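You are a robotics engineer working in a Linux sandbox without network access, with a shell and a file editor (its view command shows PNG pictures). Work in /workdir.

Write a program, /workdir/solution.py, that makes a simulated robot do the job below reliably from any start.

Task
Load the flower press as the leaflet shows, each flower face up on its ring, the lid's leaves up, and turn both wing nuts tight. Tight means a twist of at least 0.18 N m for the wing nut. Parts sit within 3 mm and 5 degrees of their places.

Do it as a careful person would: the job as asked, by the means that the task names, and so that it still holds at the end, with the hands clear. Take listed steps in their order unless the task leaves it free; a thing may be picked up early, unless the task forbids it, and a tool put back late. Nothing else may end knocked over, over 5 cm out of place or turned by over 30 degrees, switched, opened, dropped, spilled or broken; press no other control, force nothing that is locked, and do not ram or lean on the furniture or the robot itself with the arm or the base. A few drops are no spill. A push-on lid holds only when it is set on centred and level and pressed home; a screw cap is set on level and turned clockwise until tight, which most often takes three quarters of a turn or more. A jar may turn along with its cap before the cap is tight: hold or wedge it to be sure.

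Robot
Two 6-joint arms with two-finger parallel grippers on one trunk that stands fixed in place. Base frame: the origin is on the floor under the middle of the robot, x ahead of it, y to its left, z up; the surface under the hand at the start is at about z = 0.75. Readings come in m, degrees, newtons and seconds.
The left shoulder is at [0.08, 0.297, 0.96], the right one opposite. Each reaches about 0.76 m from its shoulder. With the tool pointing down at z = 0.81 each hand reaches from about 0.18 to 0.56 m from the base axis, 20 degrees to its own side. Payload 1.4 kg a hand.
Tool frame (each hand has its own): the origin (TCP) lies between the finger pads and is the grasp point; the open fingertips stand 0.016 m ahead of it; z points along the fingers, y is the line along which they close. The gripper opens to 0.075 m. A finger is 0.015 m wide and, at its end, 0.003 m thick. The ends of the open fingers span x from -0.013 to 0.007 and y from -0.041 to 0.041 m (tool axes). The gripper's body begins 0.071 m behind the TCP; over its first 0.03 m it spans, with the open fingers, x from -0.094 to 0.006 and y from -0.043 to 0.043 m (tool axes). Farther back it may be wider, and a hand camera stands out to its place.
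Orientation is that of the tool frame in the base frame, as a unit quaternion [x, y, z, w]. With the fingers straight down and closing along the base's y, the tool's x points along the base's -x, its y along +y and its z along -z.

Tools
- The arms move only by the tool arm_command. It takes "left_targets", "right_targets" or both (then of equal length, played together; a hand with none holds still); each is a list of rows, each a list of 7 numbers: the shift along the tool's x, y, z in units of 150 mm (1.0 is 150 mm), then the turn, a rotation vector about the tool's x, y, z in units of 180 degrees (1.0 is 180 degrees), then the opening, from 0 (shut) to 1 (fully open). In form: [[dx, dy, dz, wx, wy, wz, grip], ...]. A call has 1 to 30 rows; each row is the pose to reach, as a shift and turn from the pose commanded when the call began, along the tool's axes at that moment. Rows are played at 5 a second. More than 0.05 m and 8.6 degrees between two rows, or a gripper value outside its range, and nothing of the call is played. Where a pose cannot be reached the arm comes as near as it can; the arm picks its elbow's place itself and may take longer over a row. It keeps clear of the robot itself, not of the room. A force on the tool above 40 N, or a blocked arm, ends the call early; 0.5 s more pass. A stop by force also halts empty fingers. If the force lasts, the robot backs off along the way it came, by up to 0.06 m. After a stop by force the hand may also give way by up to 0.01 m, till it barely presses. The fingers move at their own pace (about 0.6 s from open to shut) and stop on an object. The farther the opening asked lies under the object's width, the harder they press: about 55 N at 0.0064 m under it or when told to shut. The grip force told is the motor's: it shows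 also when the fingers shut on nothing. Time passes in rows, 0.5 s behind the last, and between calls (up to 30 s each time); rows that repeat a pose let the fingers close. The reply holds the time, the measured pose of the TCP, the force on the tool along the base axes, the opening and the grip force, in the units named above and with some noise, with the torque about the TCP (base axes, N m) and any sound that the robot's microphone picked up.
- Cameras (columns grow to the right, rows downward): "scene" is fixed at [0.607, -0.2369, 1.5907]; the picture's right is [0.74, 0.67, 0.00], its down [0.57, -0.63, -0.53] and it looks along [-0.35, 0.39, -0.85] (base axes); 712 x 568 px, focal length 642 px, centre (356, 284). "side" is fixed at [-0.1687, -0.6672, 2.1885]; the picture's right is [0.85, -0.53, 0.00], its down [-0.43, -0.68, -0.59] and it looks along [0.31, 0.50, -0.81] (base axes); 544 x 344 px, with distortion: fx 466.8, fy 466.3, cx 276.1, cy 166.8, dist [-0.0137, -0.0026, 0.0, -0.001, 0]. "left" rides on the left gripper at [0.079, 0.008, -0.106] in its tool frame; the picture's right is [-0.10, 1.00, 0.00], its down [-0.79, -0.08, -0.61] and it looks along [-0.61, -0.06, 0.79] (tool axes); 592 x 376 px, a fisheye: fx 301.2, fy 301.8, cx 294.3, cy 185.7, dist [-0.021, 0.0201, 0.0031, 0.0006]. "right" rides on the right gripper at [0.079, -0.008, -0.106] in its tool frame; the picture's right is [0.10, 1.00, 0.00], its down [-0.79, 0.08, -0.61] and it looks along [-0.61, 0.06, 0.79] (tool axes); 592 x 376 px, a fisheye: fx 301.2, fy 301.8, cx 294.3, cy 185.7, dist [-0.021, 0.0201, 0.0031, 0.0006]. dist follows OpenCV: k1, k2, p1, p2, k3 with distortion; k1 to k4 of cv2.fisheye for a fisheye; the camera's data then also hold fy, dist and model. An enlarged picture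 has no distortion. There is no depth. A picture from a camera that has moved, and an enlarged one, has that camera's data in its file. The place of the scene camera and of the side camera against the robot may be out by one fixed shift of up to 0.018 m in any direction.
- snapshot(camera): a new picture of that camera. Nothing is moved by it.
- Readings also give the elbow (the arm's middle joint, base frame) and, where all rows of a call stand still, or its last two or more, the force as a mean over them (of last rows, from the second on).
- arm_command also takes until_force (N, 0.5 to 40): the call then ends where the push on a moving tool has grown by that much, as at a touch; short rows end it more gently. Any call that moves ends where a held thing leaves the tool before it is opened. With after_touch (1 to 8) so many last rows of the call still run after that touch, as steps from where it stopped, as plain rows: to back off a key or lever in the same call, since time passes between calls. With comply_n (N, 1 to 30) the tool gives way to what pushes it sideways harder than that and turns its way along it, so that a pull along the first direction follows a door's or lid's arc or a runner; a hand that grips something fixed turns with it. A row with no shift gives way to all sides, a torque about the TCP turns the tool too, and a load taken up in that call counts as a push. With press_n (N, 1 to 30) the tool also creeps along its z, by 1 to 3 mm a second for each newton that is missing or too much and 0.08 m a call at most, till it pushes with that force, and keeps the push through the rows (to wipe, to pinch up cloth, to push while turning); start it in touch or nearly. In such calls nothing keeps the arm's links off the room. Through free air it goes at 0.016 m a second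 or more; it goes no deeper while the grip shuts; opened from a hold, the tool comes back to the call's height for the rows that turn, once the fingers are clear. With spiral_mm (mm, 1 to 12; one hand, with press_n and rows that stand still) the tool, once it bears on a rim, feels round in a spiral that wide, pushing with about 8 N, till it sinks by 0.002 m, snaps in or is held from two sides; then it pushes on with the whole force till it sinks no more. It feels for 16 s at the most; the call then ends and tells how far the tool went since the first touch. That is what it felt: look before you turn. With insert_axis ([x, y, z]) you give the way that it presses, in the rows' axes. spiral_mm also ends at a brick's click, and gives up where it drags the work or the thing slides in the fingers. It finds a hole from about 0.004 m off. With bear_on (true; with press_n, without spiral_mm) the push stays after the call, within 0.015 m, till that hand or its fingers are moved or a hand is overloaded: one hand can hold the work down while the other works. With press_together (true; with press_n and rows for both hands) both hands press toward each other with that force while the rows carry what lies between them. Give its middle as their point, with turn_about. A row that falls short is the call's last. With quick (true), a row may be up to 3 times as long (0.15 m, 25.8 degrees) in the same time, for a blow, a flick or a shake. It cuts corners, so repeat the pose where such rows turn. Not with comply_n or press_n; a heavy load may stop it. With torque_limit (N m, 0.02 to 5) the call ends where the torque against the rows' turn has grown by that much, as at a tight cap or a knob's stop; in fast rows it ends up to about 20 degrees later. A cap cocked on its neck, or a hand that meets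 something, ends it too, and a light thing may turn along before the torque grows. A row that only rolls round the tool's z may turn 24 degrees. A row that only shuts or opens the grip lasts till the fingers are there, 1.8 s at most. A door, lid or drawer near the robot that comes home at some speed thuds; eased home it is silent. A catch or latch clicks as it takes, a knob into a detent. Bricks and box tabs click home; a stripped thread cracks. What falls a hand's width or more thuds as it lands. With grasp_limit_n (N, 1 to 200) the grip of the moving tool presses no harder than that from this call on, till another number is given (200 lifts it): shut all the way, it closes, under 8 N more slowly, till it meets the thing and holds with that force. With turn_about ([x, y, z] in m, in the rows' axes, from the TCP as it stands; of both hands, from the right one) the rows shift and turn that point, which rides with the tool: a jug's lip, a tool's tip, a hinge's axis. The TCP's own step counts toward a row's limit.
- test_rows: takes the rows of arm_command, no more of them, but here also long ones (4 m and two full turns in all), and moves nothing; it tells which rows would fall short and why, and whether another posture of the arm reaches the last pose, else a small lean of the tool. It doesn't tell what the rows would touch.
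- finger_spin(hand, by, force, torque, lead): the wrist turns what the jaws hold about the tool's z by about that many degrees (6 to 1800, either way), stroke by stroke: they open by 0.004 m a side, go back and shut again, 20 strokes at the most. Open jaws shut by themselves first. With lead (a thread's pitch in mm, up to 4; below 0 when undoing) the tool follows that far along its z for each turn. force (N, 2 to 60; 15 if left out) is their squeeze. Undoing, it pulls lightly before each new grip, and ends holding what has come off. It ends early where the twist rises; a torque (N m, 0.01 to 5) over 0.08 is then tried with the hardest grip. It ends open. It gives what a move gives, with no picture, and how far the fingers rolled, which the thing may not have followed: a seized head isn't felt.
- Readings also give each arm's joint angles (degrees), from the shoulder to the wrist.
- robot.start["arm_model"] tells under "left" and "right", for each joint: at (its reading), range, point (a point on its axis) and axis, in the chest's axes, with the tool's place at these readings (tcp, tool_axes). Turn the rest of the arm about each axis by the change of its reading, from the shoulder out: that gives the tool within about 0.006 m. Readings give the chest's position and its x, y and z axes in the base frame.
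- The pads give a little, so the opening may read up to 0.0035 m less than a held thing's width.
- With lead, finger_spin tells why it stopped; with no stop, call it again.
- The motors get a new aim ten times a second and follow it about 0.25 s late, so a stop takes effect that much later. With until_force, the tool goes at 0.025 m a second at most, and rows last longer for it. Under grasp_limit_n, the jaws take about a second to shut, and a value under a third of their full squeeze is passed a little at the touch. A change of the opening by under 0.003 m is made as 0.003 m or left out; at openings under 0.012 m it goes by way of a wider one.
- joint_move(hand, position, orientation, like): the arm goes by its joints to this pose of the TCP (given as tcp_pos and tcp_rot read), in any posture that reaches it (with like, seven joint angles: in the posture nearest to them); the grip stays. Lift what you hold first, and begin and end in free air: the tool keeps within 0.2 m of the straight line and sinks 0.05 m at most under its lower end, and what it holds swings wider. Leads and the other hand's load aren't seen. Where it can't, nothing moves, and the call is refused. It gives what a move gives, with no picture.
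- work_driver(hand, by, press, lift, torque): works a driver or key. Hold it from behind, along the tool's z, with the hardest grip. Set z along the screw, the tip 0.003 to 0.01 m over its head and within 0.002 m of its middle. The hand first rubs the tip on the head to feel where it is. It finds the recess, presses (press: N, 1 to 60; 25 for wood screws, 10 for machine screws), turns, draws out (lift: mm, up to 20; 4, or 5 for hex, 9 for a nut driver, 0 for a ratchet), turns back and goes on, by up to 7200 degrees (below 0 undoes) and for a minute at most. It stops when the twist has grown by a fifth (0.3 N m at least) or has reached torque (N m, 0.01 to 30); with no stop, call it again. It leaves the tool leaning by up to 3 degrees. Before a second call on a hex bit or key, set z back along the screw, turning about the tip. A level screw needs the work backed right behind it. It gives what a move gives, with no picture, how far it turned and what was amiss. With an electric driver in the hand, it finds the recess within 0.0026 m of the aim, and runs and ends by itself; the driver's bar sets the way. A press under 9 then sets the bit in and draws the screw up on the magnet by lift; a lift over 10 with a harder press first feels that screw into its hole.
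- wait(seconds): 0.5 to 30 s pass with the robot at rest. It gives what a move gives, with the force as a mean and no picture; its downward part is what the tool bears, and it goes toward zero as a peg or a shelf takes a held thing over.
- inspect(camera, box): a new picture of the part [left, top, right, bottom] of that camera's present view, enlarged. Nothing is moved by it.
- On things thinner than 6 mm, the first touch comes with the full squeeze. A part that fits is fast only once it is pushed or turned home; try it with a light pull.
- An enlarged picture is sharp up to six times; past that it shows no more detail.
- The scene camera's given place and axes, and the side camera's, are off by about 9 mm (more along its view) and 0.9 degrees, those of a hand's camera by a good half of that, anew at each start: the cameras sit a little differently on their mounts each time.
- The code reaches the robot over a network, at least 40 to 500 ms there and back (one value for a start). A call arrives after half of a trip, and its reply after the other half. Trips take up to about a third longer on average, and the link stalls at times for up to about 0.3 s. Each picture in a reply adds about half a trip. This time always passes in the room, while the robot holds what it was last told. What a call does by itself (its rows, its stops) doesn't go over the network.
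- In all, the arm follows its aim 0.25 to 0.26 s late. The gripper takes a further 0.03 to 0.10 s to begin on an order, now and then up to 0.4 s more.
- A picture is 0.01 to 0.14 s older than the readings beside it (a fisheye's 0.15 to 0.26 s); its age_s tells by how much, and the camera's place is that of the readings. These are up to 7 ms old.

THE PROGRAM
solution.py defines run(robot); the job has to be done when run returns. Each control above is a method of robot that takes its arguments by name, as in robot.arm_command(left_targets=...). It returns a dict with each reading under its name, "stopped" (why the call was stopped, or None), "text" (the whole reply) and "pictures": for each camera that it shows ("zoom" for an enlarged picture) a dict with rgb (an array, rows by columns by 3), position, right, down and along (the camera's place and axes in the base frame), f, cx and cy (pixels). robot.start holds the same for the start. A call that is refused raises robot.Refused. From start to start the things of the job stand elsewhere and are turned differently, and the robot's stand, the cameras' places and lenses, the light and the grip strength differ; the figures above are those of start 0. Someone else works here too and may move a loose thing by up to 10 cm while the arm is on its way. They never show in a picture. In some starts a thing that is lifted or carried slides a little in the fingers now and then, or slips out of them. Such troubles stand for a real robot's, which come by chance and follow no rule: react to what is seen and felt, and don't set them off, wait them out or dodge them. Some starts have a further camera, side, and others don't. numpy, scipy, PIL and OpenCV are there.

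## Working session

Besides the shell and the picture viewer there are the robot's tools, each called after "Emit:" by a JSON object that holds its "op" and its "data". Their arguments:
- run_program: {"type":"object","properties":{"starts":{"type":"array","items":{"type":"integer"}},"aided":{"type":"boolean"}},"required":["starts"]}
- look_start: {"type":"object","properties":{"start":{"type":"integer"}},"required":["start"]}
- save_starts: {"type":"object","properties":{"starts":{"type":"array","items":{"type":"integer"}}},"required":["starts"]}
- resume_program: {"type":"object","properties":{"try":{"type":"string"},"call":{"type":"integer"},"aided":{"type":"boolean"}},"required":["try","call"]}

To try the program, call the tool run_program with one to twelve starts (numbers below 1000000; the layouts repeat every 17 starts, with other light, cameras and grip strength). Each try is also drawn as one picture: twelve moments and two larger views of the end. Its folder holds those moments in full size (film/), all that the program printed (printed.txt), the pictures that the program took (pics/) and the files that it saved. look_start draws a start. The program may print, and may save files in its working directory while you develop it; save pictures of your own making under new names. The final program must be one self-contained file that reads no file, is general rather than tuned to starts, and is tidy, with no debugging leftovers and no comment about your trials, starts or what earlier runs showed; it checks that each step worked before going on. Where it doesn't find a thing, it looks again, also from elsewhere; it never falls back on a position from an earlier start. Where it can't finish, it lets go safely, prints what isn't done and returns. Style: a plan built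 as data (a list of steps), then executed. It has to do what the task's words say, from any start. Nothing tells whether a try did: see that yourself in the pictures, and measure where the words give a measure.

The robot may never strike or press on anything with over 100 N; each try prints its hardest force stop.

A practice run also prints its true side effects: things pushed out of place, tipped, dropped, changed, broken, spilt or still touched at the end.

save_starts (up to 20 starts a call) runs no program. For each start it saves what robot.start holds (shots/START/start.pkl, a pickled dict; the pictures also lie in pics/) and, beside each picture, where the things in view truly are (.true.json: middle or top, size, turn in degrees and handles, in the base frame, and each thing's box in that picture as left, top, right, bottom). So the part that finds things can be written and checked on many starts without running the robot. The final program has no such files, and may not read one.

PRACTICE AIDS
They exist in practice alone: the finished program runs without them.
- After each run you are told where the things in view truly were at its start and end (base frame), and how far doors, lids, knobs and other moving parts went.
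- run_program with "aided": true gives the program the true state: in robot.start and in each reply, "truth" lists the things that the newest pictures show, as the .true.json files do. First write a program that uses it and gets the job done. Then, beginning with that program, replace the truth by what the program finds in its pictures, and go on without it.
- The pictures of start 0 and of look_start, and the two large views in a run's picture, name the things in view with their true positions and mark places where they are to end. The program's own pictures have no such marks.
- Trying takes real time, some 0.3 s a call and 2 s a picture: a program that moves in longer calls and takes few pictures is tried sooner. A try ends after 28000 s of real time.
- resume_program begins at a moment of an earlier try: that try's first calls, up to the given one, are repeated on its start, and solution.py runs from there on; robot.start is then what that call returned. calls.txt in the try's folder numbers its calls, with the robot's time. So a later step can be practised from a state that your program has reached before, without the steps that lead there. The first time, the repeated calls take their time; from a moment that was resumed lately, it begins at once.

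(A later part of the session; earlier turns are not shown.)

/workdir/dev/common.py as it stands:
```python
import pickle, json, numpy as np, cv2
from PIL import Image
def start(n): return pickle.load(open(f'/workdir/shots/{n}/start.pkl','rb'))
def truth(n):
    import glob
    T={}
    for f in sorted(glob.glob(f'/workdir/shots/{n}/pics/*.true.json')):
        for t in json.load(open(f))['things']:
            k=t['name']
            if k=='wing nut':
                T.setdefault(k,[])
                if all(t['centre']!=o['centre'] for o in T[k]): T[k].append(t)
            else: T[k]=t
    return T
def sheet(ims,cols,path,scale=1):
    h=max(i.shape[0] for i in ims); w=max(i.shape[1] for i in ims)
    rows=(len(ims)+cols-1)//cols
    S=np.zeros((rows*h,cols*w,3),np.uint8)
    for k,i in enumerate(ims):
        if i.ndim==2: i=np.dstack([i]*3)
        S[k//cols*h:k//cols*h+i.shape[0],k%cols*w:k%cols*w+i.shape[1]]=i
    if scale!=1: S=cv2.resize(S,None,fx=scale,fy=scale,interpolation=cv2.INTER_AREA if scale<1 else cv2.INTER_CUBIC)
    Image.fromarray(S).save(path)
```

Emit:
{"op": "run_program", "data": {"starts": [0], "aided": true}}

```text
start 0: the program ran to its end; ended at 21 s after 22 calls; force stops 0; side effects: none; picture: runs/003_start0/film.png
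truly, at the start (base frame, m): press base middle [0.292, 0.161, 0.784], turned 164.0 degrees; white blotting pad middle [0.286, 0.373, 0.777], turned -91.0 degrees; green blotting pad middle [0.381, 0.372, 0.777], turned -91.0 degrees; press lid middle [0.476, 0.37, 0.781], turned -91.0 degrees; pink cosmos middle [0.463, -0.135, 0.781], turned -91.0 degrees; yellow daisy middle [0.313, -0.132, 0.781], turned -91.0 degrees; purple aster middle [0.388, -0.134, 0.781], turned -91.0 degrees; wing nut middle [0.466, 0.047, 0.764], turned 68.0 degrees; wing nut middle [0.496, 0.192, 0.764], turned -67.0 degrees; slatted rest middle [0.381, 0.372, 0.767], turned -91.0 degrees; blue project board middle [0.372, 0.137, 0.754], turned -91.0 degrees; drying stand middle [0.388, -0.134, 0.769], turned -91.0 degrees; flower press leaflet middle [0.665, 0.1, 0.883], turned -90.0 degrees; statice sprig middle [0.491, 0.599, 0.793], turned 180.0 degrees; seed head middle [0.507, 0.596, 0.794], turned 180.0 degrees; small cotton boll middle [0.487, 0.609, 0.788], turned 180.0 degrees
truly, at the end (base frame, m): press base middle [0.292, 0.161, 0.784], turned 164.0 degrees; white blotting pad middle [0.286, 0.373, 0.777], turned -91.0 degrees; green blotting pad middle [0.381, 0.372, 0.777], turned -91.0 degrees; press lid middle [0.476, 0.37, 0.781], turned -91.0 degrees; pink cosmos middle [0.463, -0.135, 0.781], turned -91.0 degrees; yellow daisy middle [0.313, -0.132, 0.781], turned -91.0 degrees; purple aster middle [0.388, -0.134, 0.781], turned -91.0 degrees; wing nut middle [0.466, 0.047, 0.764], turned 68.0 degrees; wing nut middle [0.496, 0.192, 0.764], turned -67.0 degrees; drying stand middle [0.388, -0.134, 0.769], turned -91.0 degrees; slatted rest middle [0.381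, 0.372, 0.767], turned -91.0 degrees; blue project board middle [0.372, 0.137, 0.754], turned -91.0 degrees; flower press leaflet middle [0.665, 0.1, 0.883], turned -90.0 degrees; flat-back gem middle [0.489, 0.583, 0.752], turned 180.0 degrees; statice sprig middle [0.491, 0.599, 0.793], turned 180.0 degrees; seed head middle [0.507, 0.596, 0.794], turned 180.0 degrees
 0.8651] [0.0, 1.0, 0.001, 0.006] 1.1089863777160645
[0.3112, 0.2515, 0.8654] [0.0, 1.0, 0.001, 0.006] 1.0295674800872803
[0.311, 0.251, 0.8655] [0.0, 1.0, 0.001, 0.005] 1.0894360542297363
[{'name': 'press base', 'centre': [0.292, 0.161, 0.784], 'size': [0.19, 0.056, 0.05], 'yaw': 164.0, 'tilt': 0, 'foot_top_z': [0.759, 0.808]}, {'name': 'white blotting pad', 'centre': [0.286, 0.373, 0.777], 'size': [0.186, 0.054, 0.005], 'yaw': -91.0, 'tilt': 0, 'foot_top_z': [0.775, 0.78]}, {'name': 'green blotting pad', 'centre': [0.381, 0.372, 0.777], 'size': [0.186, 0.054, 0.005], 'yaw': -91.0, 'tilt': 0, 'foot_top_z': [0.775, 0.78]}, {'name': 'press lid', 'centre': [0.476, 0.37, 0.781], 'size': [0.19, 0.056, 0.012], 'yaw': -91.0, 'tilt': 0, 'foot_top_z': [0.775, 0.787]}, {'name': 'pink cosmos', 'centre': [0.463, -0.135, 0.781], 'size': [0.03, 0.03, 0.004], 'yaw': -91.0, 'tilt': 0, 'foot_top_z': [0.779, 0.783]}, {'name': 'yellow daisy', 'centre': [0.313, -0.132, 0.781], 'size': [0.03, 0.03, 0.004], 'yaw': -91.0, 'tilt': 0, 'foot_top_z': [0.779, 0.783]}, {'name': 'purple aster', 'centre': [0.388, -0.134, 0.781], 'size': [0.03, 0.03, 0.004], 'yaw': -91.0, 'tilt': 0, 'foot_top_z': [0.779, 0.783]}, {'name': 'wing nut', 'centre': [0.466, 0.047, 0.764], 'size': [0.034, 0.014, 0.02], 'yaw': 68.0, 'tilt': 112, 'foot_top_z': [0.754, 0.774]}, {'name': 'wing nut', 'centre': [0.496, 0.192, 0.764], 'size': [0.034, 0.014, 0.02],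 'yaw': -67.0, 'tilt': 112, 'foot_top_z': [0.754, 0.774]}, {'name': 'drying stand', 'centre': [0.388, -0.134, 0.769], 'size': [0.07, 0.22, 0.02], 'yaw': -91.0, 'tilt': 0, 'foot_top_z': [0.759, 0.779]}, {'name': 'slatted rest', 'centre': [0.381, 0.372, 0.767], 'size': [0.14, 0.27, 0.016], 'yaw': -91.0, 'tilt': 0, 'foot_top_z': [0.759, 0.775]}, {'name': 'blue project board', 'centre': [0.372, 0.137, 0.754], 'size': [0.7, 0.34, 0.009], 'yaw': -91.0, 'tilt': 0, 'foot_top_z': [0.75, 0.759]}, {'name': 'flower press leaflet', 'centre': [0.665, 0.1, 0.883], 'size': [0.42, 0.193, 0.265], 'yaw': -90.0, 'tilt': 0, 'foot_top_z': [0.75, 1.015]}, {'name': 'flat-back gem', 'centre': [0.489, 0.583, 0.752], 'size': [0.009, 0.009, 0.004], 'yaw': 180.0, 'tilt': 0, 'foot_top_z': [0.75, 0.754]}, {'name': 'statice sprig', 'centre': [0.491, 0.599, 0.793], 'size': [0.022, 0.016, 0.029], 'yaw': 180.0, 'tilt': 0, 'foot_top_z': [0.779, 0.807]}, {'name': 'seed head', 'centre': [0.507, 0.596, 0.794], 'size': [0.014, 0.018, 0.031], 'yaw': 180.0, 'tilt': 0, 'foot_top_z': [0.779, 0.809]}]
```

```bash
cd /workdir; d=$(ls -d runs/* | tail -1); cut -c1-700 $d/printed.txt | grep -v -E '^(chest|right_(ft|contact|grip|elbow))' | head -130; cat $d/calls.txt; ls $d/pics | grep png
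```

```text
/workdir/runs/003_start0 True 2
[{'name': 'press base', 'centre': [0.292, 0.161, 0.784], 'size': [0.19, 0.056, 0.05], 'yaw': 164.0, 'tilt': 0, 'foot_top_z': [0.759, 0.808]}, {'name': 'white blotting pad', 'centre': [0.286, 0.373, 0.777], 'size': [0.186, 0.054, 0.005], 'yaw': -91.0, 'tilt': 0, 'foot_top_z': [0.775, 0.78]}, {'name': 'green blotting pad', 'centre': [0.381, 0.372, 0.777], 'size': [0.186, 0.054, 0.005], 'yaw': -91.0, 'tilt': 0, 'foot_top_z': [0.775, 0.78]}, {'name': 'press lid', 'centre': [0.476, 0.37, 0.781], 'size': [0.19, 0.056, 0.012], 'yaw': -91.0, 'tilt': 0, 'foot_top_z': [0.775, 0.787]}, {'name': 'pink cosmos', 'centre': [0.463, -0.135, 0.781], 'size': [0.03, 0.03, 0.004], 'yaw': -91.0, 'tilt': 0, 'foot_
== down real 1.38 [] ["left joints allow a turn about the tool's z of"]
clock: 1.3
left_tcp_pos: [0.3137, 0.2488, 0.8677]
left_tcp_rot: [-0.002, 1.0, 0.0, 0.012]
left_contact_force: [-0.7, -1.2, 1.3]
left_ft_torque: [0.02, 0.02, 0.03]
left_grip_width: 0.075
left_gripper_force: 0.0
left_joint angles: [9.8, 10.8, 0.0, 118.9, 48.9, 90.2, 10.0]
left_elbow: [0.1289, 0.2881, 1.219]
right_tcp_pos: [0.2664, -0.0614, 1.0071]
right_tcp_rot: [0.0, 1.0, -0.002, 0.001]
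right_joint angles: [43.7, 16.8, 0.0, 79.0, 84.2, 90.2, 43.7]
left joints allow a turn about the tool's z of: [130.0, -110.0]
== wait real 1.58 [] ['left_mean force', 'right_mean force']
clock: 3.1
left_tcp_pos: [0.3132, 0.2487, 0.8678]
left_tcp_rot: [-0.002, 1.0, 0.0, 0.012]
left_contact_force: [0.1, 0.5, -0.7]
left_mean force: [-0.12, -0.1, 0.44]
left_ft_torque: [0.01, 0.01, 0.0]
left_grip_width: 0.075
left_gripper_force: 0.0
left_joint angles: [9.9, 10.8, 0.0, 118.9, 49.0, 90.2, 10.0]
left_elbow: [0.1281, 0.288, 1.219]
right_tcp_pos: [0.2664, -0.0614, 1.0071]
right_tcp_rot: [0.0, 1.0, -0.002, 0.001]
right_mean force: [0.01, 0.06, 0.04]
right_joint angles: [43.7, 16.8, 0.0, 79.0, 84.2, 90.2, 43.7]
== snap real 1.99 ['left'] ['taken']
taken
== insp real 2.16 ['zoom'] ['1.66 times; it has an f, cx and cy of its own']
1.66 times; it has an f, cx and cy of its own
{'position': array([0.231 , 0.2565, 0.9718]), 'right': array([0.0947, 0.9955, 0.0037]), 'down': array([ 0.774 , -0.0759,  0.6287]), 'along': array([ 0.6262, -0.0567, -0.7777]), 'f': 498.7, 'cx': 282.1, 'cy': 370.7, 'age_s': 0.152} (592, 592, 3)
== insp real 1.96 ['zoom'] ['0.46 times; it has an f, cx and cy of its own']
0.46 times; it has an f, cx and cy of its own
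{'position': array([0.231 , 0.2565, 0.9718]), 'right': array([0.0947, 0.9955, 0.0037]), 'down': array([ 0.774 , -0.0759,  0.6286]), 'along': array([ 0.6261, -0.0567, -0.7777]), 'f': 138.0, 'cx': 295.8, 'cy': 295.8, 'age_s': 0.164}
== insp real 1.73 ['zoom'] ['2.33 times; it has an f, cx and cy of its own']
2.33 times; it has an f, cx and cy of its own
{'position': array([0.231 , 0.2565, 0.9717]), 'right': array([0.0947, 0.9955, 0.0037]), 'down': array([ 0.7741, -0.0759,  0.6286]), 'along': array([ 0.6261, -0.0566, -0.7777]), 'f': 701.1, 'cx': 1061.6, 'cy': 704.2, 'age_s': 0.175}
== test real 0.67 [] ['left hand would fall short']
left hand would fall short: row 1 (row 1: joint 4 at its end (1 is at the shoulder); short by 0.002 m and 32.0 degrees; no clear posture reaches the last pose from here)
== shut real 1.87 [] ['left_mean force', 'right_mean force', "left joints allow a turn about the tool's z of"]
clock: 6.9
left_tcp_pos: [0.312, 0.2491, 0.8653]
left_tcp_rot: [-0.001, 1.0, 0.0, 0.007]
left_contact_force: [-0.9, 0.0, 0.2]
left_mean force: [-0.67, -0.01, 0.01]
left_ft_torque: [0.0, 0.03, -0.01]
left_grip_width: 0.0
left_gripper_force: 41.6
left_joint angles: [9.9, 11.1, 0.0, 119.2, 48.9, 90.2, 10.0]
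left_elbow: [0.13, 0.2881, 1.219]
right_tcp_pos: [0.2664, -0.0614, 1.0071]
right_tcp_rot: [0.0, 1.0, -0.002, 0.001]
right_mean force: [0.07, 0.16, 0.09]
right_joint angles: [43.7, 16.8, 0.0, 79.0, 84.2, 90.2, 43.7]
left joints allow a turn about the tool's z of: [130.0, -110.0]
== insp real 1.84 ['zoom'] ['1.66 times; it has an f, cx and cy of its own']
1.66 times; it has an f, cx and cy of its own
== jm real 1.38 [] []
clock: 8.5
left_tcp_pos: [0.312, 0.2491, 0.8653]
left_tcp_rot: [-0.001, 1.0, 0.0, 0.007]
left_contact_force: [-0.6, -0.1, 0.2]
left_ft_torque: [-0.03, 0.01, 0.02]
left_grip_width: 0.0
left_gripper_force: 41.2
left_joint angles: [9.9, 11.2, 0.0, 119.1, 48.9, 90.2, 10.0]
left_elbow: [0.13, 0.2881, 1.219]
right_tcp_pos: [0.3509, -0.13, 0.8691]
right_tcp_rot: [0.002, 1.0, -0.003, 0.0]
right_joint angles: [27.1, 26.8, 0.0, 96.9, 56.4, 90.3, 27.2]
[0.312, 0.2499, 0.8655] [-0.001, 1.0, 0.001, 0.007] 1.1373271942138672
[0.3123, 0.2509, 0.8656] [-0.002, 1.0, 0.001, 0.007] 1.138178825378418
[0.3125, 0.2518, 0.8653] [-0.002, 1.0, 0.001, 0.007] 1.7061398029327393
[0.3124, 0.2525, 0.8657] [0.0, 1.0, 0.001, 0.007] 1.130660057067871
[0.3126, 0.2536, 0.8655] [-0.002, 1.0, 0.001, 0.007] 1.0725798606872559
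[0.3123, 0.2542, 0.8652] [-0.002, 1.0, 0.001, 0.007] 1.0875053405761719
[0.312, 0.2538, 0.8651] [-0.001, 1.0, 0.001, 0.007] 1.107579231262207
[0.3119, 0.2533, 0.865] [0.0, 1.0, 0.001, 0.007] 1.7595884799957275
[0.3118, 0.2532, 0.865] [0.0, 1.0, 0.001, 0.006] 1.0403523445129395
[0.3117, 0.2527, 0.8651] [0.0, 1.0, 0.001, 0.006] 1.1089863777160645
[0.3112, 0.2515, 0.8654] [0.0, 1.0, 0.001, 0.006] 1.0295674800872803
[0.311, 0.251, 0.8655] [0.0, 1.0, 0.001, 0.005] 1.0894360542297363
[{'name': 'press base', 'centre': [0.292, 0.161, 0.784], 'size': [0.19, 0.056, 0.05], 'yaw': 164.0, 'tilt': 0, 'foot_top_z': [0.759, 0.808]}, {'name': 'white blotting pad', 'centre': [0.286, 0.373, 0.777], 'size': [0.186, 0.054, 0.005], 'yaw': -91.0, 'tilt': 0, 'foot_top_z': [0.775, 0.78]}, {'name': 'green blotting pad', 'centre': [0.381, 0.372, 0.777], 'size': [0.186, 0.054, 0.005], 'yaw': -91.0, 'tilt': 0, 'foot_top_z': [0.775, 0.78]}, {'name': 'press lid', 'centre': [0.476, 0.37, 0.781], 'size': [0.19, 0.056, 0.012], 'yaw': -91.0, 'tilt': 0, 'foot_top_z': [0.775, 0.787]}, {'name': 'pink cosmos', 'centre': [0.463, -0.135, 0.781], 'size': [0.03, 0.03, 0.004], 'yaw': -91.0, 'tilt': 0, 'foot_
1 1.3 s arm_command
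2 3.1 s wait
3 3.5 s snapshot
4 4.0 s inspect
5 4.5 s inspect
6 4.9 s inspect
7 5.4 s test_rows
8 6.9 s arm_command
9 7.2 s inspect
10 8.5 s joint_move
11 9.6 s arm_command
12 10.7 s arm_command
13 11.7 s arm_command
14 12.7 s arm_command
15 13.8 s arm_command
16 14.8 s arm_command
17 15.8 s arm_command
18 16.8 s arm_command
19 17.8 s arm_command
20 18.9 s arm_command
21 19.9 s arm_command
22 20.9 s arm_command
000_left.png
000_right.png
000_scene.png
000_side.png
003_left.png
004_zoom.png
005_zoom.png
006_zoom.png
010_zoom.png
```

```bash
cd /workdir/dev; python3 -c "
from common import *
import glob
fs=['003_left','004_zoom','005_zoom','006_zoom','010_zoom']
ims=[np.array(Image.open('../runs/003_start0/pics/'+f+'.png').convert('RGB')) for f in fs]
sheet(ims,3,'../v/a.png')
"; cat ../runs/003_start0/pics/004_zoom.json; ls ../runs/003_start0/pics/
```

```text
{"position": [0.231, 0.2565, 0.9718], "right": [0.0947, 0.9955, 0.0037], "down": [0.774, -0.0759, 0.6287], "along": [0.6262, -0.0567, -0.7777], "f": 498.7, "cx": 282.1, "cy": 370.7, "age_s": 0.152}000_left.json
000_left.png
000_right.json
000_right.png
000_scene.json
000_scene.png
000_side.json
000_side.png
003_left.json
003_left.png
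004_zoom.json
004_zoom.png
005_zoom.json
005_zoom.png
006_zoom.json
006_zoom.png
010_zoom.json
010_zoom.png
```

View /workdir/v/a.png

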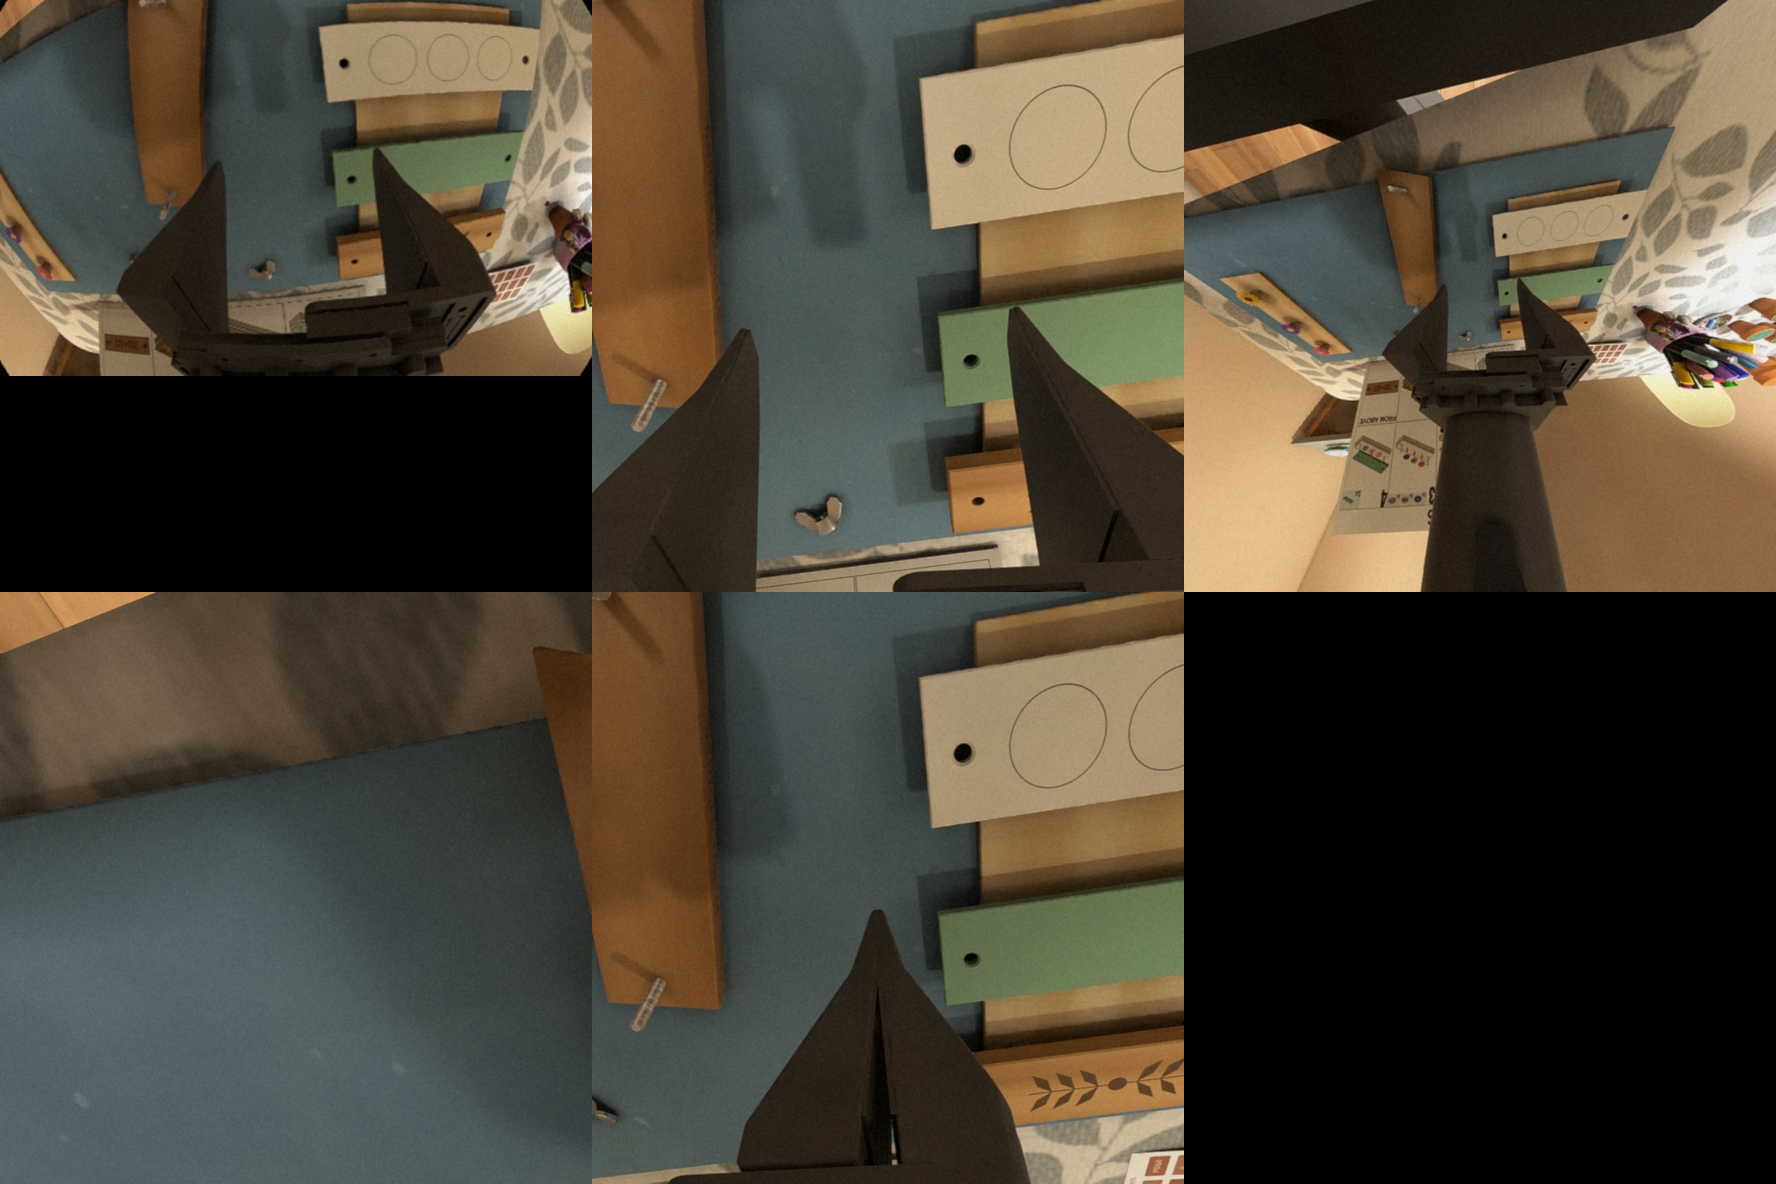

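```bash
cd /workdir
cat > dev/base.py <<'E'
import numpy as np, cv2, time, pickle
from scipy.spatial.transform import Rotation

def rot(v): return Rotation.from_rotvec(v).as_matrix()
def rotvec(R): return Rotation.from_matrix(R).as_rotvec()
def rx(a): return rot([np.radians(a),0,0])
def ry(a): return rot([0,np.radians(a),0])
def rz(a): return rot([0,0,np.radians(a)])
def pose(R=np.eye(3),p=(0,0,0)):
    T=np.eye(4); T[:3,:3]=R; T[:3,3]=p; return T
def inv(T): return pose(T[:3,:3].T,-T[:3,:3].T@T[:3,3])
def apply(T,P): return np.asarray(P,float)@T[:3,:3].T+T[:3,3]
def unit(v): return np.asarray(v,float)/np.linalg.norm(v)
def wrap(a,period=360): return (a+period/2)%period-period/2
DOWN=np.diag([-1.,1.,-1.])
def tool(p,yaw=0,tilt=0,roll=0): return pose(rz(yaw)@DOWN@ry(-tilt)@rx(roll),p)

class Kin:
    def __init__(s,start,side):
        m=start['arm_model'][side]; idx=[0,1,3,4,5,6]
        chest=np.array(start['chest position'])
        s.at=np.array(m['at'])[idx]; s.lim=np.array(m['range'])[idx]
        s.point=np.array(m['point'])[idx]+chest
        s.axis=np.array([unit(m['axis'][i]) for i in idx])
        s.T0=pose(Rotation.from_matrix(np.array(m['tool_axes']).T).as_matrix(),np.array(m['tcp'])+chest)
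    def chain(s,q):
        T=np.eye(4); out=[]
        for R,p in zip(rot(s.axis*np.radians(q-s.at)[:,None]),s.point):
            T=T@pose(R,p-R@p); out.append(T)
        return out
    def fk(s,q): return s.chain(q)[-1]@s.T0
    def ik(s,T,q0):
        q=np.array(q0,float)
        for _ in range(60):
            ch=s.chain(q); F=ch[-1]@s.T0
            e=np.r_[T[:3,3]-F[:3,3],0.2*rotvec(T[:3,:3]@F[:3,:3].T)]
            if np.linalg.norm(e)<1e-5: return q
            J=np.zeros((6,6))
            for i,C in enumerate(ch):
                a=C[:3,:3]@s.axis[i]; J[:3,i]=np.cross(a,F[:3,3]-apply(C,s.point[i])); J[3:,i]=0.2*a
            d=np.degrees(np.linalg.solve(J.T@J+1e-5*np.eye(6),J.T@e))
            q=np.clip(q+d*min(1,25/np.abs(d).max()),s.lim[:,0],s.lim[:,1])
        return None

class Arm:
    def __init__(s,robot,side):
        s.robot=robot; s.side=side; s.kin=Kin(robot.start,side); s.take(robot.start); s.cmd=s.T.copy(); s.grip=min(1,s.width/0.075)
    def take(s,r):
        k=s.side+'_'
        s.T=pose(Rotation.from_quat(r[k+'tcp_rot']).as_matrix(),r[k+'tcp_pos'])
        s.q=np.array(r[k+'joint angles'])[[0,1,3,4,5,6]]; s.width=r[k+'grip_width']; s.force=np.array(r[k+'contact_force']); s.r=r
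    def rows(s,Ts,grips):
        out=[]
        for T,g in zip(Ts,grips):
            D=inv(s.cmd)@T; out.append([*map(float,D[:3,3]/0.15),*map(float,rotvec(D[:3,:3])/np.pi),float(g)])
        return out
    def play(s,Ts,grips=None,**kw):
        grips=[s.grip]*len(Ts) if grips is None else grips
        i=0
        while i<len(Ts):
            n=1
            while i+n<len(Ts) and n<30 and np.linalg.norm(rotvec((inv(s.cmd)@Ts[i+n])[:3,:3]))<3.0: n+=1
            r=s.robot.arm_command(**{s.side+'_targets':s.rows(Ts[i:i+n],grips[i:i+n])},**kw); s.take(r)
            s.cmd=Ts[i+n-1].copy(); s.grip=grips[i+n-1]; i+=n
            if r['stopped']:
                print('STOP',s.side,r['stopped']); s.cmd=s.T.copy(); break
        return r
    def line(s,A,B,step=0.045,turn=8):
        w=rotvec(A[:3,:3].T@B[:3,:3]); d=B[:3,3]-A[:3,3]
        n=max(1,int(np.ceil(max(np.linalg.norm(d)/step,np.degrees(np.linalg.norm(w))/turn))))
        return [pose(A[:3,:3]@rot(w*k/n),A[:3,3]+d*k/n) for k in range(1,n+1)]
    def go(s,T,grip=None,step=0.045,**kw):
        if grip is not None: s.grip=grip
        return s.play(s.line(s.cmd,T,step),**kw)
    def goj(s,T,grip=None):
        if grip is not None: s.grip=grip
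        q0=s.kin.ik(s.cmd,s.q); q1=s.kin.ik(T,np.r_[s.q[:1],30,100,40,90,0])
        if q1 is None: print('unreachable',T[:3,3]); return None
        n=1
        while True:
            Ts=[s.kin.fk(q0+(q1-q0)*k/n) for k in range(n+1)]
            if all(len(s.line(a,b))==1 for a,b in zip(Ts,Ts[1:])): break
            n+=1
        return s.play(Ts[1:-1]+[T])
    def setgrip(s,g,**kw): return s.play([s.cmd],[g],**kw)

class Log:
    def __init__(s,robot): s.robot=robot; s.items=[]
    def shot(s,tag,cam,box,arms,**extra):
        p=s.robot.inspect(camera=cam,box=[int(b) for b in box])['pictures']['zoom'] if box is not None else s.robot.snapshot(camera=cam)['pictures'][cam]
        s.items.append(dict(tag=tag,cam=cam,pic=p,arms={a.side:dict(T=a.T,q=a.q,cmd=a.cmd,width=a.width) for a in arms},**extra)); return p
    def save(s): pickle.dump(dict(start={k:v for k,v in s.robot.start.items()},items=s.items),open('log.pkl','wb'))
def project(p,P):
    d=np.asarray(P,float)-p['position']; z=d@p['along']
    return np.stack([p['f']*(d@p['right'])/z+p['cx'],p['f']*(d@p['down'])/z+p['cy']],-1)
E
cat > dev/e1.py <<'E'
from base import *
def run(robot):
    L,R=Arm(robot,'left'),Arm(robot,'right'); log=Log(robot); sc=robot.start['pictures']['scene']
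    try:
        L.goj(tool([0.25,0.42,1.0],20))
        def sceneshot(tag,P,half):
            u,v=project(sc,P); log.shot(tag,'scene',[u-half,v-half*.8,u+half,v+half*.8],[L,R])
        P=np.array([0.40,0.0,0.93]); a=unit(P-sc['position'])
        for tag in 'yx':
            z=unit(np.cross(a,[0,0,1])); z=z if z[0]+z[1]>0 else -z
            ok=False
            for sg in (1,-1):
                Rm=np.column_stack([np.cross(sg*a,z),sg*a,z]) if tag=='y' else np.column_stack([sg*a,np.cross(z,sg*a),z])
                if R.goj(pose(Rm,P),0.45) is None: continue
                print(tag,sg,R.q,R.T[:3,3])
                sceneshot(tag+'all',P-z*0.12,190); sceneshot(tag+'tip',P-z*0.02,55)
        R.goj(tool([0.3,-0.3,1.0],0),1)
        for i,(p,yaw,tilt) in enumerate([([.29,.34,.83],-91,0),([.29,.34,.80],-91,0),([.29,.345,.80],-91,0),([.29,.34,.80],-91,0),([.295,.34,.80],-91,0),([.29,.34,.80],-91,0),([.33,.37,.85],0,0),([.33,.37,.85],45,0),([.29,.38,.83],89,0),([.29,.38,.83],89,20),([.29,.38,.83],89,-20),([.38,.37,.83],89,0),([.38,.37,.83],-91,0),([.48,.37,.83],-91,0),([.31,.16,.85],-16,0),([.33,.16,.85],-90,0)]):
            if L.goj(tool(p,yaw,tilt),1) is None: continue
            log.shot('L%d'%i,'left',[100,0,500,260],[L,R])
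        L.goj(tool([0.25,0.42,1.0],20))
        log.shot('nut','scene',[405,392,475,448],[L,R])
        log.shot('base','scene',[335,230,465,355],[L,R])
        log.shot('pads','scene',[420,170,640,330],[L,R])
    finally: log.save()
E
cat > mk.sh <<'E'
#!/bin/bash
printf "import sys\nsys.path.insert(0,'/workdir/dev')\nfrom $1 import run\n" > /workdir/solution.py
E
chmod +x mk.sh; ./mk.sh e1
```

```text
(no output)
```

Emit:
{"op": "run_program", "data": {"starts": [0,17]}}

```text
start 0: the program ran to its end; ended at 63 s after 45 calls; force stops 0; side effects: none; picture: runs/004_start0/film.png
truly, at the start (base frame, m): press base middle [0.292, 0.161, 0.784], turned 164.0 degrees; white blotting pad middle [0.286, 0.373, 0.777], turned -91.0 degrees; green blotting pad middle [0.381, 0.372, 0.777], turned -91.0 degrees; press lid middle [0.476, 0.37, 0.781], turned -91.0 degrees; pink cosmos middle [0.463, -0.135, 0.781], turned -91.0 degrees; yellow daisy middle [0.313, -0.132, 0.781], turned -91.0 degrees; purple aster middle [0.388, -0.134, 0.781], turned -91.0 degrees; wing nut middle [0.466, 0.047, 0.764], turned 68.0 degrees; wing nut middle [0.496, 0.192, 0.764], turned -67.0 degrees; slatted rest middle [0.381, 0.372, 0.767], turned -91.0 degrees; blue project board middle [0.372, 0.137, 0.754], turned -91.0 degrees; drying stand middle [0.388, -0.134, 0.769], turned -91.0 degrees; flower press leaflet middle [0.665, 0.1, 0.883], turned -90.0 degrees; statice sprig middle [0.491, 0.599, 0.793], turned 180.0 degrees; seed head middle [0.507, 0.596, 0.794], turned 180.0 degrees; small cotton boll middle [0.487, 0.609, 0.788], turned 180.0 degrees
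truly, at the end (base frame, m): press base middle [0.292, 0.161, 0.784], turned 164.0 degrees; white blotting pad middle [0.286, 0.373, 0.777], turned -91.0 degrees; green blotting pad middle [0.381, 0.372, 0.777], turned -91.0 degrees; press lid middle [0.476, 0.37, 0.781], turned -91.0 degrees; pink cosmos middle [0.463, -0.135, 0.781], turned -91.0 degrees; yellow daisy middle [0.313, -0.132, 0.781], turned -91.0 degrees; purple aster middle [0.388, -0.134, 0.781], turned -91.0 degrees; wing nut middle [0.466, 0.047, 0.764], turned 68.0 degrees; wing nut middle [0.496, 0.192, 0.764], turned -67.0 degrees; slatted rest middle [0.381, 0.372, 0.767], turned -91.0 degrees; drying stand middle [0.388, -0.134, 0.769], turned -91.0 degrees; statice sprig middle [0.491, 0.599, 0.793], turned 180.0 degrees; small cotton boll middle [0.487, 0.609, 0.788], turned 180.0 degrees; seed head middle [0.507, 0.596, 0.794], turned 180.0 degrees; straw flower middle [0.521, 0.604, 0.799], turned 180.0 degrees; bunny tail middle [0.504, 0.623, 0.799], turned 180.0 degrees
y 1 [ 49.1  28.3 149.  -87.4  98.  -64.3] [ 4.016e-01 -6.000e-04  9.317e-01]
unreachable [0.4  0.   0.93]
x 1 [ 37.9  22.4 149.7 -82.2  86.8  25.5] [3.999e-01 1.000e-04 9.297e-01]
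unreachable [0.4  0.   0.93]

start 17: the program crashed; ended at 8 s after 3 calls; force stops 0; side effects: none; picture: runs/004_start17/film.png
truly, at the start (base frame, m): press base middle [0.292, 0.161, 0.784], turned 164.0 degrees; white blotting pad middle [0.286, 0.373, 0.777], turned -91.0 degrees; green blotting pad middle [0.381, 0.372, 0.777], turned -91.0 degrees; press lid middle [0.476, 0.37, 0.781], turned -91.0 degrees; pink cosmos middle [0.463, -0.135, 0.781], turned -91.0 degrees; yellow daisy middle [0.313, -0.132, 0.781], turned -91.0 degrees; purple aster middle [0.388, -0.134, 0.781], turned -91.0 degrees; wing nut middle [0.466, 0.047, 0.764], turned 68.0 degrees; wing nut middle [0.496, 0.192, 0.764], turned -67.0 degrees; slatted rest middle [0.381, 0.372, 0.767], turned -91.0 degrees; blue project board middle [0.372, 0.137, 0.754], turned -91.0 degrees; drying stand middle [0.388, -0.134, 0.769], turned -91.0 degrees; flower press leaflet middle [0.665, 0.1, 0.883], turned -90.0 degrees; statice sprig middle [0.491, 0.599, 0.793], turned 180.0 degrees; seed head middle [0.507, 0.596, 0.794], turned 180.0 degrees; small cotton boll middle [0.487, 0.609, 0.788], turned 180.0 degrees
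truly, at the end (base frame, m): press base middle [0.292, 0.161, 0.784], turned 164.0 degrees; white blotting pad middle [0.286, 0.373, 0.777], turned -91.0 degrees; green blotting pad middle [0.381, 0.372, 0.777], turned -91.0 degrees; press lid middle [0.476, 0.37, 0.781], turned -91.0 degrees; pink cosmos middle [0.463, -0.135, 0.781], turned -91.0 degrees; yellow daisy middle [0.313, -0.132, 0.781], turned -91.0 degrees; purple aster middle [0.388, -0.134, 0.781], turned -91.0 degrees; wing nut middle [0.466, 0.047, 0.764], turned 68.0 degrees; wing nut middle [0.496, 0.192, 0.764], turned -67.0 degrees; drying stand middle [0.388, -0.134, 0.769], turned -91.0 degrees; blue project board middle [0.372, 0.137, 0.754], turned -91.0 degrees; slatted rest middle [0.381, 0.372, 0.767], turned -91.0 degrees; flower press leaflet middle [0.665, 0.1, 0.883], turned -90.0 degrees; statice sprig middle [0.491, 0.599, 0.793], turned 180.0 degrees; small cotton boll middle [0.487, 0.609, 0.788], turned 180.0 degrees; seed head middle [0.507, 0.596, 0.794], turned 180.0 degrees
y 1 [ 32.7  25.2 148.4 -83.7  55.4 -46.3] [ 4.002e-01 -4.000e-04  9.318e-01]
Traceback (most recent call last):
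  File "/workdir/dev/e1.py", line 16, in run
    sceneshot(tag+'all',P-z*0.12,190); sceneshot(tag+'tip',P-z*0.02,55)
    ~~~~~~~~~^^^^^^^^^^^^^^^^^^^^^^^^
  File "/workdir/dev/e1.py", line 7, in sceneshot
    u,v=project(sc,P); log.shot(tag,'scene',[u-half,v-half*.8,u+half,v+half*.8],[L,R])
                       ~~~~~~~~^^^^^^^^^^^^^^^^^^^^^^^^^^^^^^^^^^^^^^^^^^^^^^^^^^^^^^^
  File "/workdir/dev/base.py", line 90, in shot
    p=s.robot.inspect(camera=cam,box=[int(b) for b in box])['pictures']['zoom'] if box is not None else s.robot.snapshot(camera=cam)['pictures'][cam]
      ~~~~~~~~~~~~~~~^^^^^^^^^^^^^^^^^^^^^^^^^^^^^^^^^^^^^^
Refused: -8 is not a number from 0 to 712
```

```bash
cd /workdir; ls runs; tail -n 3 runs/*/calls.txt | tail -12; ls -l --time-style=full-iso runs/00[45]*/{solution.py,log.pkl}
```

```text
002_start2
003_start0
004_start0
004_start17
20 18.9 s arm_command
21 19.9 s arm_command
22 20.9 s arm_command

==> runs/004_start0/calls.txt <==
43 62.1 s inspect
44 62.6 s inspect
45 63.1 s inspect

==> runs/004_start17/calls.txt <==
1 2.1 s arm_command
2 7.4 s arm_command
-rw-r--r-- 1 agent agent 28450304 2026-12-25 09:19:27.696275376 +0000 runs/004_start0/log.pkl
-rw-r--r-- 1 agent agent       64 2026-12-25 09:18:07.651953007 +0000 runs/004_start0/solution.py
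-rw-r--r-- 1 agent agent  3115624 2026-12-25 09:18:15.904275376 +0000 runs/004_start17/log.pkl
-rw-r--r-- 1 agent agent       64 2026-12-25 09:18:07.440721175 +0000 runs/004_start17/solution.py
```

```bash
cd /workdir/dev; cat > vis.py <<'E'
from common import *
from base import *
def load(run): return pickle.load(open(f'/workdir/runs/{run}/log.pkl','rb'))
def grid(p,T,plane,rng,step):
    im=p['rgb'].copy()
    a,b=plane
    for ax,other in((0,1),(1,0)):
        for v in np.arange(rng[ax][0],rng[ax][1]+1e-9,step):
            P=np.zeros((2,3)); P[:,plane[ax]]=v; P[:,plane[other]]=rng[other]
            uv=project(p,apply(T,P)).round().astype(int)
            cv2.line(im,tuple(uv[0]),tuple(uv[1]),(255,255,0) if abs(v)<1e-6 else (0,200,255),1)
            cv2.putText(im,'%s%d'%('xyz'[plane[ax]],round(v*1000)),tuple(uv[1]),0,0.35,(255,255,255),1)
    return im
E
python3 -c "
from vis import *
I=load('004_start0')['items']
def br(p): p=dict(p); p['rgb']=(255*(p['rgb']/255.)**0.55).astype(np.uint8); return p
ims=[]
for it in I[:4]:
    T=it['arms']['right']['T']; pl=(0,2) if it['tag'][0]=='y' else (1,2)
    ims.append(grid(br(it['pic']),T,pl,[(-.14,.12),(-.32,.02)],0.02) if 'all' in it['tag'] else grid(br(it['pic']),T,pl,[(-.04,.04),(-.07,.02)],0.01))
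sheet(ims,2,'../v/a.png',1.3)
sheet([it['pic']['rgb'] for it in I[4:-3]],4,'../v/b.png',0.7)
print([it['tag'] for it in I])
"
```

```text
['yall', 'ytip', 'xall', 'xtip', 'L0', 'L1', 'L2', 'L3', 'L4', 'L5', 'L6', 'L7', 'L8', 'L9', 'L10', 'L11', 'L12', 'L13', 'L14', 'L15', 'nut', 'base', 'pads']
```

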